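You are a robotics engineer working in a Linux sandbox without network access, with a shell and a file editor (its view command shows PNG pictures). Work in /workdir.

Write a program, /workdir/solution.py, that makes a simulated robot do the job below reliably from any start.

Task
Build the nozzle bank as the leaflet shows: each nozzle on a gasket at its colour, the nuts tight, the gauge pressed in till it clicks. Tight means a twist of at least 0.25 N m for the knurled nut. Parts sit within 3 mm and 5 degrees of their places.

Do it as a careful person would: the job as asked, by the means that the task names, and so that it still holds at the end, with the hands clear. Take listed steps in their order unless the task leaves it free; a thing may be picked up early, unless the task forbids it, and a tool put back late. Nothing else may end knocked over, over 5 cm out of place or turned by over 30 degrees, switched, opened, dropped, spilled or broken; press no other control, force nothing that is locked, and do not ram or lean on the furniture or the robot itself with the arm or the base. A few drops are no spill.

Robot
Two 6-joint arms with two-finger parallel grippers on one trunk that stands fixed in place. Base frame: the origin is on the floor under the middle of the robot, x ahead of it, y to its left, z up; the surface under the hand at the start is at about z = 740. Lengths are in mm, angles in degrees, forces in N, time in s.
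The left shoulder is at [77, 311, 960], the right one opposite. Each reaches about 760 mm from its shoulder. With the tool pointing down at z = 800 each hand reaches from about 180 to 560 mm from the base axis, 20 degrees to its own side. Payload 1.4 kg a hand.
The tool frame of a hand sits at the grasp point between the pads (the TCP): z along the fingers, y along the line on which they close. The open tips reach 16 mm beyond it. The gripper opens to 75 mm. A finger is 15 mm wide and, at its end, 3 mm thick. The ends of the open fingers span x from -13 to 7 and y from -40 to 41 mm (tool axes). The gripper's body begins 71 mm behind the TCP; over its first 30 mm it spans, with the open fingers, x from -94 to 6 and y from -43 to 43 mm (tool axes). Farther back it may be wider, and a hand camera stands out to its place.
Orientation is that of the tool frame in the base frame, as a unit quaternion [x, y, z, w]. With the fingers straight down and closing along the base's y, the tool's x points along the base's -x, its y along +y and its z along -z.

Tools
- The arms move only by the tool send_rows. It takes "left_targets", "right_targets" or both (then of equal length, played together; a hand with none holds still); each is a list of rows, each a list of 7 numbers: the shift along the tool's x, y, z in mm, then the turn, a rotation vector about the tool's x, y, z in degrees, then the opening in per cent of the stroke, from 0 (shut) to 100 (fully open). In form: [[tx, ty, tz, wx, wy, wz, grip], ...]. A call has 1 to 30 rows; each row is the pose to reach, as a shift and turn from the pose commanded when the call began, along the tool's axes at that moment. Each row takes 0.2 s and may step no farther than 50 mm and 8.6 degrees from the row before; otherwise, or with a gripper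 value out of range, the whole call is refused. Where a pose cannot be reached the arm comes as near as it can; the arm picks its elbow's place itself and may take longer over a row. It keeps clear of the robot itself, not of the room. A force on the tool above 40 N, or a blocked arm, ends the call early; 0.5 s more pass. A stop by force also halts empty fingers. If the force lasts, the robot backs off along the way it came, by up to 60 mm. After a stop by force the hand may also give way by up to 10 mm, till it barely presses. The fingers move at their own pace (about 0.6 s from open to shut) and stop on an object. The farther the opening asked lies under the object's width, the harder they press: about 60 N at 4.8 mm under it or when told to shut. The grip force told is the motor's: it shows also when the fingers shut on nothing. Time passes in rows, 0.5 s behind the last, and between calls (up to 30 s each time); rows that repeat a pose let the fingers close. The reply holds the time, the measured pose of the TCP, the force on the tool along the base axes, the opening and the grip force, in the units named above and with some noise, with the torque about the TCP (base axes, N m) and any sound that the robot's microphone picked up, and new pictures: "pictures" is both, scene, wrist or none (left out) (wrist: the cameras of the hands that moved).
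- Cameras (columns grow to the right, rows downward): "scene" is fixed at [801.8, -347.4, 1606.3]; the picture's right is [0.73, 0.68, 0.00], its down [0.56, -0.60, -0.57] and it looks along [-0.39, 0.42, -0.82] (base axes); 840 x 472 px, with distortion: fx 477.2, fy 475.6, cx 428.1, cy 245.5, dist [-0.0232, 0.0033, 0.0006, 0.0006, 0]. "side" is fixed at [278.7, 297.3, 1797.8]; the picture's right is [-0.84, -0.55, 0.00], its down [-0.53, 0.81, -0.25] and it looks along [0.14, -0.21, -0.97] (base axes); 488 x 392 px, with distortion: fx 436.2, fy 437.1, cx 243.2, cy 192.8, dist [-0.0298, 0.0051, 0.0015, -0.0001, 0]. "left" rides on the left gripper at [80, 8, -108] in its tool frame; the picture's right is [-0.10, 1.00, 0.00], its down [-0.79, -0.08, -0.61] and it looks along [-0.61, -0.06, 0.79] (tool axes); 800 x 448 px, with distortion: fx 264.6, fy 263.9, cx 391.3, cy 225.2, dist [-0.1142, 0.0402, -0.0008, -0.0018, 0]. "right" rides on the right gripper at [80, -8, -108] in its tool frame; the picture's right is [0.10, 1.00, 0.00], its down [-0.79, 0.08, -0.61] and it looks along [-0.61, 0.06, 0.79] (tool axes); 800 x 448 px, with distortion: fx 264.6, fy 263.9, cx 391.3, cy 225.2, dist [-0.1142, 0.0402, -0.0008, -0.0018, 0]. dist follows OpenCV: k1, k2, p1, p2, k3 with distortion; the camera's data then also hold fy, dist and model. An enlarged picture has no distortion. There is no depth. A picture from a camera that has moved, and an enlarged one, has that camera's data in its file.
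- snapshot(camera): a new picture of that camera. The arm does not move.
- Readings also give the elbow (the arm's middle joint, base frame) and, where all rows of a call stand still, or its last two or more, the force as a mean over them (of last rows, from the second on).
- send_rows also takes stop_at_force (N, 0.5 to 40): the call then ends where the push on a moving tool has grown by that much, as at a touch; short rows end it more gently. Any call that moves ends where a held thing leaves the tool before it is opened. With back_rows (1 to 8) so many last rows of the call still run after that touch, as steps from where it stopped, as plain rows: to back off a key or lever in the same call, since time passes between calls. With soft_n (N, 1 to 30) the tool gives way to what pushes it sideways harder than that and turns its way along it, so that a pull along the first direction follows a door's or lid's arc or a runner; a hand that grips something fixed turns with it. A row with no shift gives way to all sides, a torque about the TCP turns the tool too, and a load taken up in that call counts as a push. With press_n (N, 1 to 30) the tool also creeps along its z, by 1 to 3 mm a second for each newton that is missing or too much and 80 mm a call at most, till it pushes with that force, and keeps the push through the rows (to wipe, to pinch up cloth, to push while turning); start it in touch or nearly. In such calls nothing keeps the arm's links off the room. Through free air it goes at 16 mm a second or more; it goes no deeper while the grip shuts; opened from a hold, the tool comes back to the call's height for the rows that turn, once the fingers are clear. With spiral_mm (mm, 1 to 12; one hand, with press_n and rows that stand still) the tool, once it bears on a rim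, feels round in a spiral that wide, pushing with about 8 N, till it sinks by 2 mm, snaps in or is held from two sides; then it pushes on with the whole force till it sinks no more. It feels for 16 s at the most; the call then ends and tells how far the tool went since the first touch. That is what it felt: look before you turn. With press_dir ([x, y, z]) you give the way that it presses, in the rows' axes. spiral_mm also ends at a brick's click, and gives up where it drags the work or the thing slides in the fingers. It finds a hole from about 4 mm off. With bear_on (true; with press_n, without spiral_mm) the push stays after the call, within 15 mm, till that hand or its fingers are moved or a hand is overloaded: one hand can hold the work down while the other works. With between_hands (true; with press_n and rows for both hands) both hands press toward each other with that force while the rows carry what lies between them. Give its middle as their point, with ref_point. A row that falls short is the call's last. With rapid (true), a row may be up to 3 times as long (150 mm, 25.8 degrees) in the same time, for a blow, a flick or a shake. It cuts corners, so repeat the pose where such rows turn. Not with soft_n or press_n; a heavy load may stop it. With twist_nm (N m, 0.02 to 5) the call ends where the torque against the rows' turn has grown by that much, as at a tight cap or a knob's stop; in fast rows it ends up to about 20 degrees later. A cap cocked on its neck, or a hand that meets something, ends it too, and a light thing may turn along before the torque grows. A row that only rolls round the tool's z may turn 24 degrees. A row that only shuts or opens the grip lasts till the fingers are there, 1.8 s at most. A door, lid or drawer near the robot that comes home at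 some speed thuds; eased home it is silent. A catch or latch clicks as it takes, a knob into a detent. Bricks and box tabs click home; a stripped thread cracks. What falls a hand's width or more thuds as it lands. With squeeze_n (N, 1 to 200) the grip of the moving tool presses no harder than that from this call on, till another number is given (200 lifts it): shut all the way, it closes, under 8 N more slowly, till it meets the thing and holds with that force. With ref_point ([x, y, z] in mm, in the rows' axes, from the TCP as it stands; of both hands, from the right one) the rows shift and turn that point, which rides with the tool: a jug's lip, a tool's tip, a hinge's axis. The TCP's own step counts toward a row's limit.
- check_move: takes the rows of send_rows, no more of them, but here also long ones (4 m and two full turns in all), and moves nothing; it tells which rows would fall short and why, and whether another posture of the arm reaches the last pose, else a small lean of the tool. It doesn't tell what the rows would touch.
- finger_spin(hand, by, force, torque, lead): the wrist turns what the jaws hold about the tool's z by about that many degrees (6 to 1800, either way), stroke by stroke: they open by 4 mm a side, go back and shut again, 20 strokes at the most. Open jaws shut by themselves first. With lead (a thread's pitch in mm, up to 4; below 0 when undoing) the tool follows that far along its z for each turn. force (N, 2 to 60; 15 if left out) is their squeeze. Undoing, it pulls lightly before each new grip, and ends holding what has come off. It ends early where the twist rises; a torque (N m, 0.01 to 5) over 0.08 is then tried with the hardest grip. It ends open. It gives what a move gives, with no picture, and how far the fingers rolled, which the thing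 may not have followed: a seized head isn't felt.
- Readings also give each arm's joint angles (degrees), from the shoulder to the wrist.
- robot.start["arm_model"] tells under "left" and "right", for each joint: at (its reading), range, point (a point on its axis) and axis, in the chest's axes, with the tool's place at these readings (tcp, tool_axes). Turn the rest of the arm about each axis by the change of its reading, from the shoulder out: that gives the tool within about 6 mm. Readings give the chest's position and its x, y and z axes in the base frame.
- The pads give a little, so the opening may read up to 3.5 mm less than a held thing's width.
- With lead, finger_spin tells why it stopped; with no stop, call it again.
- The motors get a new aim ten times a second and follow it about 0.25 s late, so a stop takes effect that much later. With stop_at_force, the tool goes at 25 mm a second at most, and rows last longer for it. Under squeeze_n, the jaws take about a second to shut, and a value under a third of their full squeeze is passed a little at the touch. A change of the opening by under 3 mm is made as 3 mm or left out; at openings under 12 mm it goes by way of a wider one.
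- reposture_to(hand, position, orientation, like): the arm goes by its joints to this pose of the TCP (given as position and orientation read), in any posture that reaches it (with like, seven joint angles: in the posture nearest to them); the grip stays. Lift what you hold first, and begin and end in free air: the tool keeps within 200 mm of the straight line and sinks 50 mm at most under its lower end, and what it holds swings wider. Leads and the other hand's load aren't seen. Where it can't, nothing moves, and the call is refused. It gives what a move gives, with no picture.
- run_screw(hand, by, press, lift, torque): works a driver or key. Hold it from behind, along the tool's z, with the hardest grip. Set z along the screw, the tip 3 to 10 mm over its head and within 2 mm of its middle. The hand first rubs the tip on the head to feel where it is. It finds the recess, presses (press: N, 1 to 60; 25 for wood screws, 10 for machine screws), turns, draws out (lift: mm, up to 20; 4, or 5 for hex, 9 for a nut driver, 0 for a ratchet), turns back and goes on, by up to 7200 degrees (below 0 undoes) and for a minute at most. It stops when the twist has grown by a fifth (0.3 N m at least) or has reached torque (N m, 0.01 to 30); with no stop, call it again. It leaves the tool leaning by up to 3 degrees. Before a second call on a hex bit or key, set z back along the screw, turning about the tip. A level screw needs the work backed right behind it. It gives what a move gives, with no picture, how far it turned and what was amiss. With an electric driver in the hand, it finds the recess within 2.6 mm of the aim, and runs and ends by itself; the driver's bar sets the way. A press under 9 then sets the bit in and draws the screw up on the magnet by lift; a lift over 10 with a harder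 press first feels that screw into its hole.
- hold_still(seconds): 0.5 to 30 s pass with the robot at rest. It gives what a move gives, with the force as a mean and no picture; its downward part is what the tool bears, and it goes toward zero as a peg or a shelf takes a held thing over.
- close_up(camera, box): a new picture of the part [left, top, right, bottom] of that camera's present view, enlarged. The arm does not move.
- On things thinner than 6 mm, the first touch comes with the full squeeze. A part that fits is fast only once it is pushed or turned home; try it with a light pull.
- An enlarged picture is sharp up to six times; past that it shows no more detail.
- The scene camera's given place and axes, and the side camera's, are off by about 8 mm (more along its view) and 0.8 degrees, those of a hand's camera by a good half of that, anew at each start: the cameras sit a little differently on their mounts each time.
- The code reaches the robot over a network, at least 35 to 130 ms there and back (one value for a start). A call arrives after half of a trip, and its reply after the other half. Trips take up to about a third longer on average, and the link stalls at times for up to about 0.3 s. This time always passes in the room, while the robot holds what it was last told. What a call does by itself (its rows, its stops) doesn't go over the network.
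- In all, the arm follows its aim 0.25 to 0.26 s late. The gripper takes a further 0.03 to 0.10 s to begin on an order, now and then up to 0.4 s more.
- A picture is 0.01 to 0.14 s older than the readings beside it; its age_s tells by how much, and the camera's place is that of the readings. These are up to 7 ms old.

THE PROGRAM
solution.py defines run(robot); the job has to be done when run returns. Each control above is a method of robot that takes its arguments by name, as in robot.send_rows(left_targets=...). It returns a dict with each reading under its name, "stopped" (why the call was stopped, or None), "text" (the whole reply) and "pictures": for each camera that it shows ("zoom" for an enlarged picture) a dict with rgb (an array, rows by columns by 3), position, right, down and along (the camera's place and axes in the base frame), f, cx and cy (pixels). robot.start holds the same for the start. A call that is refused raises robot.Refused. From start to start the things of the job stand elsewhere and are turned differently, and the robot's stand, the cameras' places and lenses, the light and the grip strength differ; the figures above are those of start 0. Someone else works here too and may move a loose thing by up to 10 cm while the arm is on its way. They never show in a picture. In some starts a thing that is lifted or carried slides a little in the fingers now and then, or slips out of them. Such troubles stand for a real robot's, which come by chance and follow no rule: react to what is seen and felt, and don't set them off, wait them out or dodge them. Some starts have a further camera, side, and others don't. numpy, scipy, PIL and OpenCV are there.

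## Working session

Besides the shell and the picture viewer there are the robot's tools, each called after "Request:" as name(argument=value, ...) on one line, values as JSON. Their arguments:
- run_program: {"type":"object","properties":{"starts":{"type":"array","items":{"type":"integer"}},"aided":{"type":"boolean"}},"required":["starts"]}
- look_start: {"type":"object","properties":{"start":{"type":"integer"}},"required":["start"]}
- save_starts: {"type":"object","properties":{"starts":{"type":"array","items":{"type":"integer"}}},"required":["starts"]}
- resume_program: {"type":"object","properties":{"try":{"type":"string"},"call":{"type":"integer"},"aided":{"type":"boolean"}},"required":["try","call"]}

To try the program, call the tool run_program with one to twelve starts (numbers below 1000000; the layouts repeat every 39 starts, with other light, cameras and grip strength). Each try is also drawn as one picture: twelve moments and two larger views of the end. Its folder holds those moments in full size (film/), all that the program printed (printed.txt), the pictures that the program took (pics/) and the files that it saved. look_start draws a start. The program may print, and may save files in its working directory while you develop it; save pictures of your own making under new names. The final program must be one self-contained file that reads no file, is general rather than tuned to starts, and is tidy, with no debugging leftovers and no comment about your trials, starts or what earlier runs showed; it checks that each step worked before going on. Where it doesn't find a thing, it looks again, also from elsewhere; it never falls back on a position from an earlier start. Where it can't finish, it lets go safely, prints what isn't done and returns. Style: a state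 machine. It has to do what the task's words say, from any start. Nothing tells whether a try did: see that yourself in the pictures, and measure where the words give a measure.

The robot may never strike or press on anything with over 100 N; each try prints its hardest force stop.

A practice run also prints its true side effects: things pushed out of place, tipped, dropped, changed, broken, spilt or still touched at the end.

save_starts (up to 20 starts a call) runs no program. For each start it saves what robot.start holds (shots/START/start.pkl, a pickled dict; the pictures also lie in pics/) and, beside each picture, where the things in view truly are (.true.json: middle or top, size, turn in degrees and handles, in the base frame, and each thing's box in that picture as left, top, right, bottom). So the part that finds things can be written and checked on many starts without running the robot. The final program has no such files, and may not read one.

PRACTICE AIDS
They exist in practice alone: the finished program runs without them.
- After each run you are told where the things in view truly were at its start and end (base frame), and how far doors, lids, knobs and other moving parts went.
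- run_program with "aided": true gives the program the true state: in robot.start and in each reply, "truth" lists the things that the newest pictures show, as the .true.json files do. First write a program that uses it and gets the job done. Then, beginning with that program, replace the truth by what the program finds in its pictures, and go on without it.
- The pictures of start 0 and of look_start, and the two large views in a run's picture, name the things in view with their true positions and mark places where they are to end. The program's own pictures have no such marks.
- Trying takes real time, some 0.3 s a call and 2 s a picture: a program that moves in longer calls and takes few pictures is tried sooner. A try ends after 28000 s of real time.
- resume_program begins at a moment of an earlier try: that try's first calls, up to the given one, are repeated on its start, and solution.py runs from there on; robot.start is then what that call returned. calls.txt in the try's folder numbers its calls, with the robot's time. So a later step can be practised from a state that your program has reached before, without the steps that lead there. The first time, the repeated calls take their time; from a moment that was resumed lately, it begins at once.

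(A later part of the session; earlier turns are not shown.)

View /workdir/v/a.png

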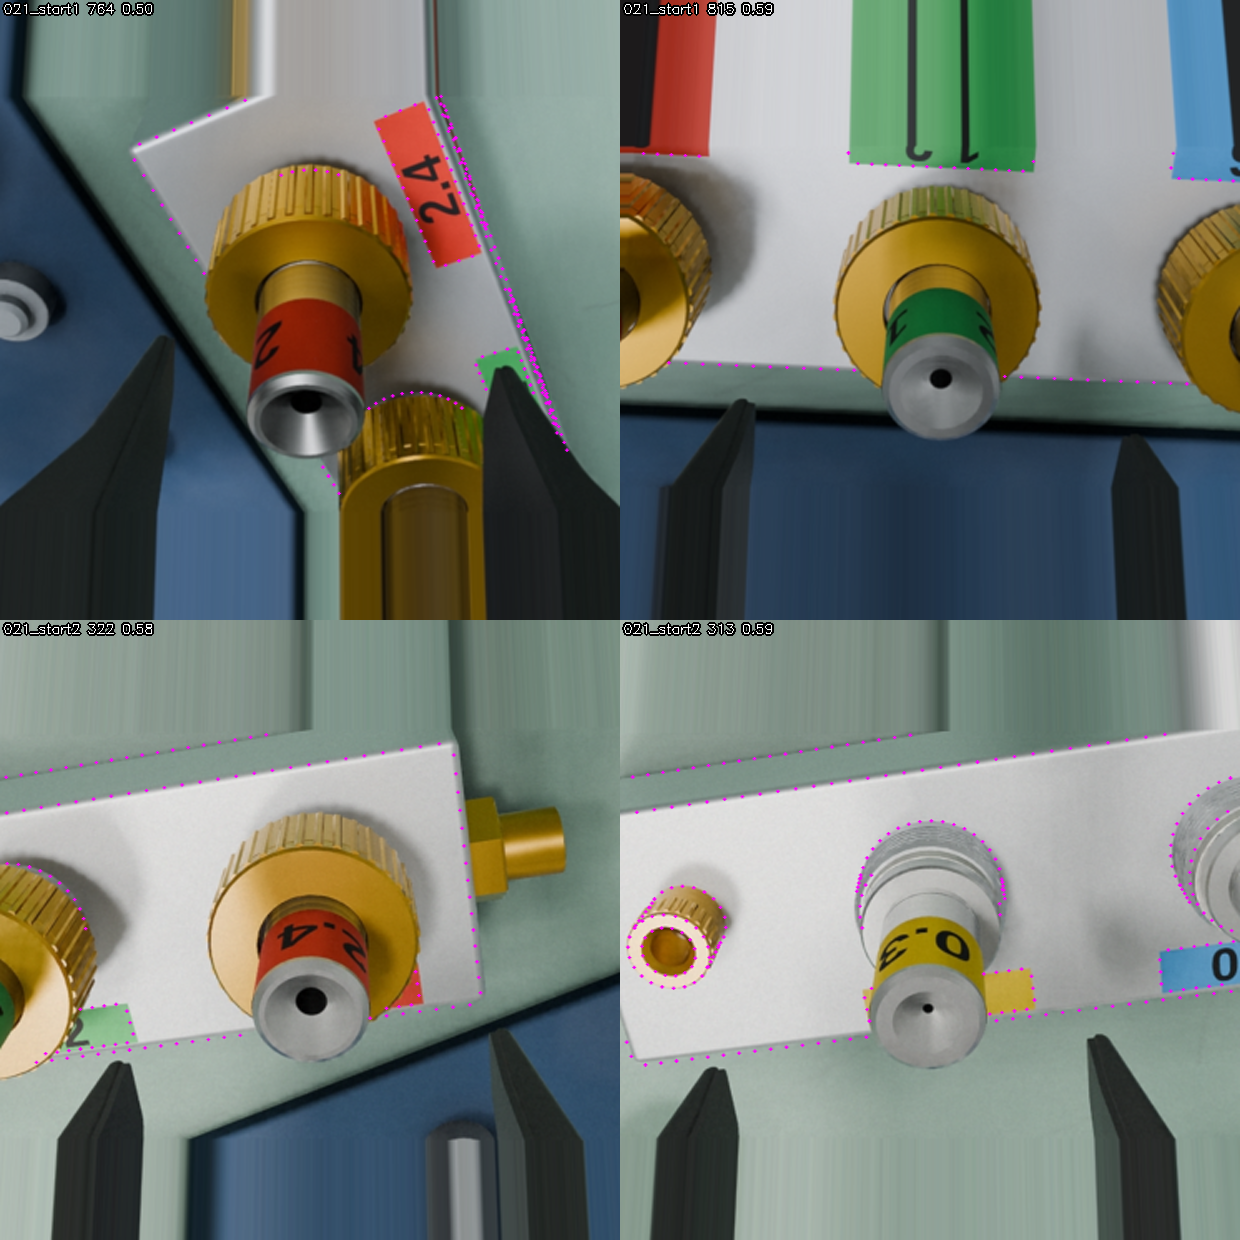

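```bash
cd /workdir && wc -l src/* && cat src/a_base.py src/b_shapes.py
```

```text
   137 src/a_base.py
   220 src/b_shapes.py
   294 src/c_vision.py
   287 src/d_arm.py
   181 src/e_world.py
   124 src/f_search.py
   273 src/g_plan.py
   405 src/h_skills.py
   232 src/i_job.py
  2153 total
"""Builds the nozzle bank: gaskets, nozzles, nuts and gauge on the manifold block.

Lengths are in mm, angles in degrees, forces in N and torques in N m. The world frame is
the robot's base frame, pinned to the board by the hand cameras.
"""
from collections import Counter, namedtuple
from functools import cached_property, lru_cache
from itertools import product

import cv2
import numpy as np
from scipy.optimize import least_squares
from scipy.spatial.transform import Rotation

X, Y, Z = np.eye(3)
TABLE_Z, BOARD_Z = 740.0, 748.0
TABLE_FRONT = -405.0   # the table's near edge, from the middle of the board


class Setback(Exception):
    """A step did not work out; the state machine looks again and tries anew."""


# ---------------------------------------------------------------------------- geometry

def norm(v):
    return np.linalg.norm(v, axis=-1)


def unit(v):
    v = np.asarray(v, float)
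    return v / (norm(v)[..., None] + 1e-12)


def apply(matrix, v):
    return (matrix @ np.asarray(v, float)[..., None])[..., 0]


def transposed(matrix):
    return np.swapaxes(matrix, -1, -2)


def turn(vector):
    """Rotation matrix (or a stack of them) of a rotation vector in degrees."""
    vector = np.radians(vector)
    return Rotation.from_rotvec(vector.reshape(-1, 3)).as_matrix().reshape(vector.shape + (3,))


def turn_vector(matrix):
    vector = Rotation.from_matrix(matrix.reshape(-1, 3, 3)).as_rotvec()
    return np.degrees(vector).reshape(matrix.shape[:-1])


def about(axis, degrees):
    return turn(np.multiply.outer(degrees, axis))


def angle(a, b):
    return np.degrees(np.arccos(np.clip((unit(a) * unit(b)).sum(-1), -1, 1)))


def wrap(degrees):
    return (degrees + 180) % 360 - 180


def azimuth(v):
    return np.degrees(np.arctan2(v[..., 1], v[..., 0]))


def heading(degrees):
    return about(Z, degrees)[..., 0]


def swing(a, b):
    """The shortest rotation that takes direction a to direction b."""
    axis = np.cross(a, b)
    return turn(unit(axis if norm(axis) > 1e-9 else np.cross(a, X + 0.3 * Y)) * angle(a, b))


def grid(*axes):
    """All combinations of the given values, one column per axis."""
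    return np.stack(np.meshgrid(*axes, indexing="ij"), -1).reshape(-1, len(axes)).astype(float)


class Pose:
    """A rigid placement, or a stack of them: origin p and axes R."""

    def __init__(self, p=(0, 0, 0), R=np.eye(3)):
        p, R = np.asarray(p, float), np.asarray(R, float)
        stack = np.broadcast_shapes(p.shape[:-1], R.shape[:-2])
        self.p, self.R = np.broadcast_to(p, stack + (3,)), np.broadcast_to(R, stack + (3, 3))

    def __matmul__(self, other):
        return Pose(self.p + apply(self.R, other.p), self.R @ other.R)

    def __call__(self, points):
        origin = self.p if self.p.ndim == 1 else self.p[:, None]
        return np.asarray(points, float) @ transposed(self.R) + origin

    def __getitem__(self, index):
        return Pose(self.p[index], self.R[index])

    def inverse(self):
        return Pose(-apply(transposed(self.R), self.p), transposed(self.R))

    def shifted(self, shift):
        return Pose(self.p + shift, self.R)

    def moved(self, step, pivot=None):
        """Turned by step[3:] about the pivot (else its origin) and shifted by step[:3]."""
        pivot, rotation = self.p if pivot is None else pivot, turn(step[..., 3:])
        return Pose(pivot + apply(rotation, self.p - pivot) + step[..., :3], rotation @ self.R)

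    def minus(self, other):
        """The step that takes the other pose to this one."""
        return np.concatenate([self.p - other.p, turn_vector(self.R @ transposed(other.R))], -1)

    @property
    def axis(self):
        return self.R[..., 2]

    @property
    def yaw(self):
        return azimuth(self.R[..., 0])

    @property
    def tilt(self):
        return angle(self.axis, Z)


def level(x, y, z, yaw=0.0):
    return Pose([x, y, z], about(Z, yaw))


def tool_axes(yaw, tilt=0.0):
    """Fingers down with the hand camera facing along yaw; tilt leans the fingertips that way."""
    return about(Z, yaw) @ about(-Y, tilt) @ np.diag([-1.0, 1.0, -1.0])


# ---------------------------------------------------------------------------- shapes

def ring(z, radius, x=0.0, y=0.0):
    """Points and tangents of a level circle."""
    outward = heading(np.linspace(0, 360, max(16, int(2.5 * radius)), endpoint=False))
    return outward * radius + [x, y, z], np.cross(Z, outward)


def line(a, b, spacing=3.0):
    """Points and tangents of a straight edge."""
    a, b = np.array(a, float), np.array(b, float)
    count = max(2, int(norm(b - a) / spacing))
    shares = (np.arange(count)[:, None] + 0.7) / (count + 0.4)
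    return a + shares * (b - a), np.tile(unit(b - a), (count, 1))


def polygon(corners, spacing=3.0):
    return [line(a, b, spacing) for a, b in zip(corners, corners[1:] + corners[:1])]


def rings(*circles):
    return np.vstack([ring(*circle)[0] for circle in circles])


class Shape:
    """What a thing looks like and the room it takes, in its own frame.

    Cylinders are (x, y, radius, bottom, top), boxes are (low corner, high corner), patches
    give surface points by colour, and rests are the tilts at which it can lie on a table.
    """

    def __init__(self, edges=(), cylinders=(), boxes=(), patches=None, middle=(0, 0, 0), rests=(0,)):
        self.fixed_edges, self.rests = list(edges), rests
        self.cylinders = np.array(cylinders, float).reshape(-1, 5)
        self.boxes = np.array(boxes, float).reshape(-1, 2, 3)
        self.patches = patches or {}
        self.middle = np.array(middle, float)

    def edges(self, eye):
        """Points and tangents of the edges that show from the eye."""
        found = self.fixed_edges + self.silhouettes(eye)
        points, tangents = (np.vstack(column) for column in zip(*found))
        shown = ~self.hides(points, eye)
        return points[shown], tangents[shown]

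    def silhouettes(self, eye):
        found = []
        for x, y, radius, bottom, top in self.cylinders:
            sight = eye[:2] - [x, y]
            if norm(sight) > 1.2 * radius and top - bottom > 6:
                spread = np.degrees(np.arccos(radius / norm(sight)))
                for side in radius * heading(azimuth(sight) + np.array([-spread, spread])):
                    found.append(line(side + [x, y, bottom], side + [x, y, top], 2.5))
        return found

    def hides(self, points, eye, skin=0.3):
        """Which points this shape covers from the eye."""
        sight = eye - points
        sight = np.where(abs(sight) < 1e-6, 1e-6, sight)
        hidden = np.zeros(len(points), bool)
        for x, y, radius, bottom, top in self.cylinders:
            span = np.sort((np.array([[bottom + skin], [top - skin]]) - points[:, 2]) / sight[:, 2], 0)
            near, far = np.clip(span, 0, 1)
            start, way = points[:, :2] - [x, y], sight[:, :2]
            share = np.clip(-(start * way).sum(1) / (way * way).sum(1), near, far)
            hidden |= (far > near) & (norm(start + share[:, None] * way) < radius - skin)
        for low, high in self.boxes:
            a, b = (low + skin - points) / sight, (high - skin - points) / sight
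            hidden |= np.minimum(a, b).max(1).clip(0) < np.maximum(a, b).min(1).clip(None, 1)
        return hidden

    def distance(self, points):
        """How far the points are from the shape; below zero inside it."""
        overhangs = [abs(points - (low + high) / 2) - (high - low) / 2 for low, high in self.boxes]
        for x, y, radius, bottom, top in self.cylinders:
            height = abs(points[..., 2] - (bottom + top) / 2) - (top - bottom) / 2
            overhangs.append(np.stack([norm(points[..., :2] - [x, y]) - radius, height], -1))
        return np.min([norm(o.clip(0)) + o.max(-1).clip(None, 0) for o in overhangs], 0)

    def outward(self, points):
        """The directions of the surface at these points."""
        return np.stack([self.distance(points + d) - self.distance(points - d) for d in np.eye(3)], -1)

    @cached_property
    def hull(self):
        """Points spread over the outside."""
        points = [rings((bottom, r, x, y), ((bottom + top) / 2, r, x, y), (top, r, x, y))[::2]
                  for x, y, r, bottom, top in self.cylinders]
        for low, high in self.boxes:
            counts = np.ceil((high - low) / 18).astype(int) + 1
            lattice = grid(*map(np.linspace, low, high, counts))
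            points.append(lattice[((lattice == low) | (lattice == high)).any(1)])
        return np.vstack(points)

    @cached_property
    def reach(self):
        """Radius about the middle that holds the whole shape."""
        return norm(self.hull - self.middle).max()


class BoardShape(Shape):
    """The board with its four gasket posts and the gauge holder; its top is at z = 0."""

    HALF = np.array([150.0, 360.0, 0.0])
    POSTS = [(-118, 168, 9), (-118, 106, 9), (-118, -53, 9), (-118, -115, 9)]
    HOLDER = (-115, -180, 6)

    def __init__(self, edges=()):
        stands = [(x, y, 11, 0, z) for x, y, z in self.POSTS] + [(*self.HOLDER[:2], 13, 0, 20)]
        super().__init__(edges, stands, [(-self.HALF - 8 * Z, self.HALF)])

    def silhouettes(self, eye):
        found = []
        for across, along in ((X, Y), (-X, Y), (Y, X), (-Y, X)):
            out, run = across * (self.HALF - 0.2), along * self.HALF
            foot = out - Z * (7.8 if eye @ across > out @ across else 0.2)
            found.append(line(foot - run, foot + run, 6))
        return found


# The block's frame lies on the middle of its underside; x points to the inlet.
PORT_X = {"yellow": -82.1, "blue": -12.1, "green": 57.9, "red": 127.9}
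PORT_Y, SOCKET_X = 4.4, -139.3
BLOCK_TOP, BOSS_TOP, SPIGOT_TOP, SOCKET_TOP = 36.0, 50.0, 60.0, 52.0


def block_shape():
    edges = [edge for z in (0.2, 35.8) for edge in
             polygon([(-162.3, -31.8, z), (162.3, -31.8, z), (162.3, 31.8, z), (-162.3, 31.8, z)], 4)]
    edges += [ring(SOCKET_TOP, 8.8, SOCKET_X, PORT_Y), ring(SOCKET_TOP, 5.8, SOCKET_X, PORT_Y),
              ring(36, 9, SOCKET_X, PORT_Y)]
    cylinders = [(SOCKET_X, PORT_Y, 8.9, 36, SOCKET_TOP)]
    patches = {"yellow": rings((44, 8.9, SOCKET_X, PORT_Y))}
    for colour, x in PORT_X.items():
        edges += polygon([(x - 20, -29.6, 36), (x + 20, -29.6, 36), (x + 20, -18.7, 36), (x - 20, -18.7, 36)])
        edges += polygon([(x - 20, -32, 11), (x + 20, -32, 11), (x + 20, -32, 29), (x - 20, -32, 29)])
        edges += [ring(36, 16.1, x, PORT_Y), ring(BOSS_TOP, 15, x, PORT_Y), ring(BOSS_TOP, 6.7, x, PORT_Y),
                  ring(SPIGOT_TOP, 4.1, x, PORT_Y), ring(SPIGOT_TOP, 5.4, x, PORT_Y)]
        cylinders += [(x, PORT_Y, 16.2, 36, BOSS_TOP - 0.8), (x, PORT_Y, 6.6, 49, SPIGOT_TOP - 1.2)]
        label = grid(x + np.array([-17, -13, 13, 17]), [-27, -24, -21], [36])
        patches[colour] = np.vstack([label, patches.get(colour, label[:0])])
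    boxes = [((-162.5, -32, 0), (162.5, 32, 36)), ((162, -11, 7), (184, 11, 29))]
    return Shape(edges, cylinders, boxes, patches, (0, 0, 30))


def nozzle_shape(colour):
    circles = [(0, 14.5), (4.4, 14.3), (19.8, 10), (40.2, 10.1), (42.3, 8.7), (42.3, 6.5), (0, 7)]
    band = {colour: rings((22, 10.1), (29, 10.1), (36, 10.1))}
    return Shape([ring(*c) for c in circles], [(0, 0, 14.4, 0, 4), (0, 0, 10, 4, 41)], [], band, 21 * Z, (0, 97))


BOARD = BoardShape()
STOCKED_BOARD = BoardShape([ring(z + 4, 14.5, x, y) for x, y, z in BoardShape.POSTS])
BEAM = Shape([line((162, -420, z), (162, 420, z), 8) for z in (795, 858)], [], [((-40, -430, 795), (162, 430, 858))],
             middle=(162, 0, 826))
LEAFLET = Shape(boxes=[((0, -330, 0), (200, 330, 300))])
BLOCK = block_shape()
NOZZLES = {colour: nozzle_shape(colour) for colour in PORT_X}
GASKET = Shape([ring(0.3, 14.6), ring(3.5, 14.6), ring(3.5, 7.1), ring(0.3, 7.1)], [(0, 0, 14.6, 0, 3.5)], [],
               {"pale": rings((3.5, 11), (0, 11))}, 2 * Z)
NUT = Shape([ring(0.3, 20.55), ring(21, 20.15), ring(21, 10.7), ring(0, 16.5)], [(0, 0, 20.5, 0, 20.6)], [],
            {"yellow": rings((6, 20.6), (15, 20.6), (21, 15), (0, 18.5))}, 10.5 * Z, (0, 90, 180))
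GAUGE = Shape([ring(0, 4), ring(20.7, 19.8), ring(36, 20.3), ring(37.5, 20.3), ring(38.3, 18.7)],
              [(0, 0, 4, 0, 20.7), (0, 0, 20.1, 20.7, 37.8)], [],
              {"pale": rings((38, 9), (38, 15)), "dark": rings((28, 20.2), (20.7, 14)),
               "yellow": rings((8, 4.1))[::2]}, 25 * Z, (0, 51, 90, 180))

# A finger by its sections: place along the tool's z, thickness, and the pad's far edge in x.
FINGER_FRONT, FINGER_TIP = 7.0, 16.0
FINGER = np.array([(16, 2.65, -3.6), (13, 3.3, -6.4), (8, 4.1, -11.1), (0, 5.5, -17.8), (-6, 6.5, -21.2),
                   (-12, 7.75, -24.9), (-20, 11.1, -30.1), (-30, 15.2, -36.3), (-40, 19.3, -43),
                   (-50, 23.4, -62), (-60, 25.5, -94)])


class HandShape(Shape):
    """The gripper at an opening, in the tool frame."""

    def __init__(self, opening):
        self.half = opening / 2
        span = max(self.half + 26, 50)
        edges, boxes = [], [((-94, -span, -101), (FINGER_FRONT, span, -58))]
        for side in (-1, 1):
            pad = side * self.half
            edges.append(line((FINGER_FRONT - 1, pad, FINGER_TIP), (FINGER[0, 2], pad, FINGER_TIP)))
            for (z0, thick0, far0), (z1, thick1, far1) in zip(FINGER, FINGER[1:]):
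                outer0, outer1 = pad + side * thick0, pad + side * thick1
                if z1 > -55:
                    edges.append(line((FINGER_FRONT, outer0, z0), (FINGER_FRONT, outer1, z1), 2))
                if z1 > -45 and opening > 25:
                    edges.append(line((far0, pad, z0), (far1, pad, z1), 2))
                boxes.append(((far1, min(pad, outer1), z1), (FINGER_FRONT, max(pad, outer1), z0)))
        super().__init__(edges, [], boxes)

    def edges(self, eye):
        return tuple(np.vstack(column) for column in zip(*self.fixed_edges))

    @cached_property
    def fingers(self):
        points = []
        for z in (16, 13, 9, 4, -2, -10, -20, -32, -45):
            thick, far = (np.interp(-z, -FINGER[:, 0], FINGER[:, k]) for k in (1, 2))
            xs = np.linspace(far, FINGER_FRONT, 3 + int(-far / 14))
            points.append(grid(xs, np.outer([-1, 1], [self.half, self.half + thick]).ravel(), [z]))
        return np.vstack(points)

    @cached_property
    def body(self):
        """Points of the rails, the wrist and the camera."""
        span = self.boxes[0, 1, 1]
        return np.vstack([grid(np.linspace(-94, 7, 5), np.linspace(-span, span, 5), [-60]),
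                          grid([-94, -44, 7], [-span, 0, span], [-101]),
                          rings((-150, 42, -44), (-205, 42, -44))[::13],
                          grid([60, 78, 96], [-26, 0, 26], [-126, -90]), grid([35], [-15, 15], [-115])])


@lru_cache(maxsize=200)
def hand_shape(opening):
    return HandShape(opening)
```

```bash
cd /workdir && cat src/c_vision.py
```

```text
# ---------------------------------------------------------------------------- vision

DIRECTIONS = 8
COLOURS = ("yellow", "red", "green", "blue", "pale", "dark")


def ramp(values, low, high):
    return np.clip((values - low) / (high - low), 0, 1)


def sample(image, pixels):
    pixels = pixels.astype(np.float32)
    return cv2.remap(image, pixels[..., 0], pixels[..., 1], cv2.INTER_LINEAR, borderMode=cv2.BORDER_REPLICATE)


class Image:
    """Pixels, with the maps of edges and colours that are drawn from them."""

    def __init__(self, rgb):
        self.rgb = np.ascontiguousarray(rgb)
        self.size = np.array(rgb.shape[1::-1])

    @cached_property
    def lab(self):
        lab = cv2.cvtColor(self.rgb.astype(np.float32) / 255, cv2.COLOR_RGB2Lab)
        return cv2.GaussianBlur(lab, (0, 0), 0.7)

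    @property
    def chroma(self):
        """Logarithms of red and of blue against green, which shadows leave alone."""
        logs = np.log(cv2.GaussianBlur(self.rgb.astype(np.float32), (0, 0), 0.7) + 10)
        return logs[..., 0] - logs[..., 1], logs[..., 2] - logs[..., 1]

    def colours(self):
        (red, blue), light = self.chroma, self.lab[..., 0]
        bluish = np.maximum(ramp(red, -0.5, -0.7), ramp(red, -0.12, -0.22) * ramp(light, 48, 58))
        return {"yellow": ramp(blue, -0.15, -0.35) * ramp(red, -0.2, -0.08) * ramp(red + 0.25 * blue, 0.35, 0.2),
                "red": ramp(red + 0.25 * blue, 0.2, 0.4),
                "green": ramp(red, -0.17, -0.3) * ramp(blue, -0.14, -0.25),
                "blue": bluish * ramp(blue, 0, 0.08),
                "pale": ramp(light, 35, 55) * ramp(np.hypot(red, blue), 0.25, 0.12),
                "dark": ramp(light, 28, 16)}

    @cached_property
    def maps(self):
        """One map per edge direction, then one per colour, all from 0 to 255."""
        gx, gy = (cv2.Sobel(self.lab, -1, dx, 1 - dx) / 8 for dx in (1, 0))
        xx, xy, yy = (gx * gx).sum(2), (gx * gy).sum(2), (gy * gy).sum(2)
        normals = heading(np.arange(DIRECTIONS) * 180 / DIRECTIONS).astype(np.float32)
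        slopes = np.sqrt(abs(np.array([xx * c * c + 2 * xy * c * s + yy * s * s for c, s, _ in normals])))
        edges = np.minimum(slopes / 4, 1) * (slopes >= 0.9 * slopes.max(0))
        return np.array([(255 * m).astype(np.uint8) for m in (*edges, *map(self.colours().get, COLOURS))])

    def colour(self, name):
        return self.maps[DIRECTIONS + COLOURS.index(name)] / 255

    def spread(self, width):
        """The maps, smeared over so many pixels."""
        kernel = np.ones((width | 1, width | 1), np.uint8)
        return np.array([cv2.GaussianBlur(cv2.dilate(m, kernel) if k < DIRECTIONS else m, (0, 0), 0.3 + width / 2)
                         for k, m in enumerate(self.maps)])


class View:
    """An image with its lens, the camera's pose, and the things that stand in its way."""

    def __init__(self, image, focal, centre, distortion, camera, covers=()):
        self.image, self.focal, self.centre, self.distortion = image, focal, centre, distortion
        self.camera, self.covers = camera, list(covers)

    @classmethod
    def of(cls, picture, camera=None, covers=()):
        if camera is None:
            axes = np.array([picture["right"], picture["down"], picture["along"]]).T
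            camera = Pose(picture["position"], turn(turn_vector(axes)))
        focal = np.array([picture["f"], picture.get("fy", picture["f"])])
        centre = np.array([picture["cx"], picture["cy"]])
        return cls(Image(picture["rgb"]), focal, centre, picture.get("dist"), camera, covers)

    def within(self, frame):
        """The same view, told in another frame."""
        back = frame.inverse()
        covers = [(shape, back @ pose) for shape, pose in self.covers]
        return View(self.image, self.focal, self.centre, self.distortion, back @ self.camera, covers)

    def project(self, points):
        local = (points - self.camera.p) @ self.camera.R
        flat = local[..., :2] / np.maximum(local[..., 2:], 1)
        if self.distortion is not None:
            k1, k2, p1, p2 = self.distortion[:4]
            a, b = flat[..., 0], flat[..., 1]
            r2 = a * a + b * b
            radial = 1 + r2 * (k1 + k2 * r2) + 2 * (p1 * b + p2 * a)
            flat = np.stack([a * radial + p2 * r2, b * radial + p1 * r2], -1)
        return flat * self.focal + self.centre

    def scale(self, point):
        """Pixels per mm at a point."""
        return self.focal[0] / norm(point - self.camera.p)

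    def shows(self, points, covers=()):
        pixels = self.project(points)
        shown = ((pixels > 3) & (pixels < self.image.size - 4)).all(-1)
        shown &= angle(points - self.camera.p, self.camera.axis) < 63
        for shape, pose in [*self.covers, *covers]:
            back = pose.inverse()
            shown[shown] = ~shape.hides(back(points[shown]), back(self.camera.p))
        return shown

    def plan(self, xs, ys, z):
        """The picture laid flat on a level plane, with the mask of what it shows."""
        points = grid(xs, ys, [z])
        pixels = self.project(points).reshape(len(xs), len(ys), 2)
        return Image(sample(self.image.rgb, pixels)), self.shows(points).reshape(len(xs), len(ys))

    def crop(self, point, radius, finest=3.0):
        """A small view without distortion that looks straight at a point."""
        scale = min(self.scale(point) * 1.3, finest)
        half, focal = int(radius * scale) + 6, scale * norm(point - self.camera.p)
        camera = Pose(self.camera.p, swing(self.camera.axis, point - self.camera.p) @ self.camera.R)
        steps = np.arange(-half, half + 1)
        rays = camera(grid(steps, steps, [focal])[:, [1, 0, 2]] / scale).reshape(len(steps), len(steps), 3)
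        blur = max(0.4 * self.scale(point) / scale, 0.1)
        rgb = sample(cv2.GaussianBlur(self.image.rgb, (0, 0), blur), self.project(rays))
        return Crop(self, Image(rgb), np.array([focal, focal]), np.array([half, half]), camera)


class Crop(View):
    def __init__(self, whole, image, focal, centre, camera):
        super().__init__(image, focal, centre, None, camera)
        self.whole = whole

    def shows(self, points, covers=()):
        return super().shows(points) & self.whole.shows(points, covers)


class Fit:
    """A pose found in pictures; score is the share of the shape that they bear out."""

    def __init__(self, pose, score=0.0, shown=0.0, information=None):
        self.pose, self.score, self.shown, self.information = pose, score, shown, information


class Sight:
    """A shape as one view shows it."""

    def __init__(self, view, shape, covers=()):
        self.view, self.shape, self.covers = view, shape, covers

    def outline(self, pose):
        """Edge points that show, their normals in the picture, and their share of all."""
        points, tangents = self.shape.edges(pose.inverse()(self.view.camera.p))
        points, tangents = pose(points), tangents @ pose.R.T
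        shown = self.view.shows(points, self.covers)
        points, tangents = points[shown], tangents[shown]
        along = unit(self.view.project(points + 0.01 * tangents) - self.view.project(points))
        return points, along[:, ::-1] * [1, -1], shown.mean()

    def patches(self, pose):
        """Coloured points that show, and the maps they belong to."""
        eye, points, layers = pose.inverse()(self.view.camera.p), [np.zeros((0, 3))], []
        for colour, patch in self.shape.patches.items():
            facing = angle(self.shape.outward(patch), eye - patch) < 70
            patch = pose(patch[facing & ~self.shape.hides(patch, eye)])
            points.append(patch[self.view.shows(patch, self.covers)])
            layers += [DIRECTIONS + COLOURS.index(colour)] * len(points[-1])
        return np.vstack(points), np.array(layers, int)

    def features(self, pose):
        """Points of edges and patches, their maps and their weights."""
        points, normals, _ = self.outline(pose)
        layers = np.round(azimuth(normals) * DIRECTIONS / 180).astype(int) % DIRECTIONS
        kinds = [(p[::1 + len(p) // 150], k[::1 + len(p) // 150], weight)
                 for p, k, weight in ((points, layers, 0.65), (*self.patches(pose), 0.35))]
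        weights = [np.full(len(p), weight / max(len(p), 12)) for p, _, weight in kinds]
        return np.vstack([k[0] for k in kinds]), np.concatenate([k[1] for k in kinds]), np.concatenate(weights)

    def read(self, maps, points, layers):
        pixels = np.clip(self.view.project(points).round(), 0, self.view.image.size - 1).astype(int)
        return maps[layers, pixels[..., 1], pixels[..., 0]] / 255

    def colours(self, pose):
        return self.read(self.view.image.maps, *self.patches(pose))

    def nearest_edges(self, pixels, normals, window):
        """Along each normal: the offset of the likeliest edge, and its strength."""
        offsets = np.arange(-window - 1, window + 1.01, 0.5)
        rays = pixels[:, None] + offsets[:, None] * normals[:, None]
        along = (normals[:, ::-1] * [1, -1])[:, None]
        profile = sum(sample(self.view.image.lab, rays + k * along) for k in (-1, 0, 1)) / 3
        slope = norm(profile[:, 2:] - profile[:, :-2])
        before, here, after, offsets = slope[:, :-2], slope[:, 1:-1], slope[:, 2:], offsets[2:-2]
        merit = np.sqrt(here) * np.exp(-0.5 * (offsets / (0.6 * window)) ** 2) * (here >= before) * (here > after)
        pick = np.arange(len(pixels)), merit.argmax(1)
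        bend = np.minimum(before[pick] - 2 * here[pick] + after[pick], -1e-6)
        fine = np.clip(0.5 * (before[pick] - after[pick]) / bend, -0.5, 0.5)
        return offsets[pick[1]] + 0.5 * fine, here[pick] * (merit[pick] > 0)

    def equations(self, pose, pivot, window):
        """Per edge point: how a step moves it across its edge, how far off it is, and its weight."""
        points, normals, shown = self.outline(pose)
        if len(points) < 8:
            return np.zeros((0, 6)), np.zeros(0), np.zeros(0), shown
        pixels = self.view.project(points)
        offsets, strength = self.nearest_edges(pixels, normals, window)
        nudged = Pose().moved(np.eye(6) * 0.01, pivot)(points)
        slopes = ((self.view.project(nudged) - pixels) * normals).sum(2).T / 0.01
        return slopes, offsets, ramp(strength, 0.7, 4), shown


class Matcher:
    """Lays a shape over its sights. Spreads are six deviations: shifts, then turns about the pivot."""

    def __init__(self, sights, pivot=None):
        self.sights, self.fixed_pivot = sights, pivot
        self.random = np.random.default_rng(0)

    def pivot(self, pose):
        return pose(self.sights[0].shape.middle) if self.fixed_pivot is None else self.fixed_pivot

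    def search(self, guesses, spread, tries, keep):
        """The most likely poses about the guesses, by random search from coarse to fine."""
        runs = [(0, guess, [s.features(guess) for s in self.sights], np.zeros((1, 6))) for guess in guesses]
        runs = [run for run in runs if len(run[2][0][0]) > 10]
        if not runs:
            return []
        points, view = runs[0][2][0][0], self.sights[0].view
        trial = Pose().moved(self.random.normal(size=(30, 6)) * spread, self.pivot(runs[0][1]))
        scatter = np.median(norm(view.project(trial(points)) - view.project(points)))
        widths = [w for w in (11, 7, 4, 2) if w < scatter / 2.2] + [1]
        for stage, width in enumerate(widths):
            share = 1.0 if stage == 0 else min(0.6, 1.2 * widths[stage - 1] / scatter)
            scored, spread_maps = [], [sight.view.image.spread(width) for sight in self.sights]
            for _, guess, features, best in runs:
                steps = best[self.random.integers(len(best), size=tries)]
                steps = np.vstack([best, steps + self.random.normal(size=(tries, 6)) * spread * share])
                moves = Pose().moved(steps, self.pivot(guess))
                scores = np.mean([sight.read(maps, moves(points), layers) @ weights for sight, maps,
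                                  (points, layers, weights) in zip(self.sights, spread_maps, features)], 0)
                scores -= 0.004 * ((steps / np.maximum(spread, 1e-3)) ** 2).sum(1)
                scored.append((scores.max(), guess, features, steps[np.argsort(-scores)[:10]]))
            runs = sorted(scored, key=lambda run: -run[0])[:keep if stage else 2 * keep]
        return [(guess.moved(best[0], self.pivot(guess)), guess) for _, guess, _, best in runs[:keep]]

    def refine(self, pose, prior, spread, windows=(4, 3, 2, 2)):
        """Pulls the pose onto the edges, held to the prior within the spread."""
        hold = np.diag(1 / np.maximum(spread, 1e-3) ** 2)
        for window in windows:
            pivot = self.pivot(pose)
            *columns, shown = zip(*(sight.equations(pose, pivot, window) for sight in self.sights))
            slopes, offsets, weights = map(np.concatenate, columns)
            if not len(offsets):
                return Fit(pose)
            drift = np.r_[pivot - (prior @ pose.inverse())(pivot), pose.minus(prior)[3:]]
            step, trust = np.zeros(6), 6 * min(1, 50 * len(self.sights) / len(offsets))
            for _ in range(5):
                robust = weights / (1 + ((offsets - slopes @ step) / (0.25 * window)) ** 2)
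                information = trust * (slopes.T * robust) @ slopes
                step = np.linalg.solve(information + hold, trust * slopes.T @ (robust * offsets) - hold @ drift)
            pose = pose.moved(step, pivot)
        score = (weights * np.exp(-0.5 * ((offsets - slopes @ step) / 0.8) ** 2)).sum() / (len(offsets) + 12)
        colours = np.concatenate([sight.colours(pose) for sight in self.sights])
        if len(colours) > 3:
            score *= 0.3 + 0.7 * ramp(colours.mean(), 0, 0.6)
        return Fit(pose, score, max(shown), information)

    def find(self, guesses, spread, tries=400, keep=2):
        spread = np.array(spread, float)
        fits = [self.refine(pose, guess, spread) for pose, guess in self.search(guesses, spread, tries, keep)]
        return best_of(fits, guesses[0])


def best_of(fits, otherwise=None):
    return max(fits, key=lambda fit: fit.score, default=Fit(otherwise))


def find_board(view):
    """The board's pose from a fixed camera: a blue rectangle on the pale table."""
    cell, xs, ys = 4, np.arange(100, 1050, 4), np.arange(-700, 750, 4)
    image, shown = view.plan(xs, ys, BOARD_Z)
    (red, blue), light = image.chroma, image.lab[..., 0]
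    evidence = ramp(blue - red, 0.2, 0.35) * (blue > 0.05) - (blue - red < 0.15) * ramp(light, 30, 45) * (red < 0)
    evidence, half = (evidence * shown).astype(np.float32), 105
    cells, best = grid(*[np.arange(-half, half + 1) * cell] * 2, [0]), (-np.inf, None)
    for yaw in range(-24, 25, 2):
        outside = (abs(cells @ about(Z, yaw)) - BoardShape.HALF).max(1).reshape(2 * half + 1, -1)
        pattern = np.where(outside <= 0, 1, -1.0 * (outside < 40)).astype(np.float32)
        match = cv2.filter2D(evidence, -1, pattern, borderType=cv2.BORDER_CONSTANT)
        i, j = np.unravel_index(match.argmax(), match.shape)
        if match[i, j] > best[0]:
            best = match[i, j], level(xs[i], ys[j], BOARD_Z, yaw)
    return Matcher([Sight(view, STOCKED_BOARD)]).find([best[1]], [8, 8, 4, 0.4, 0.4, 1.2], 1500, 1)
```

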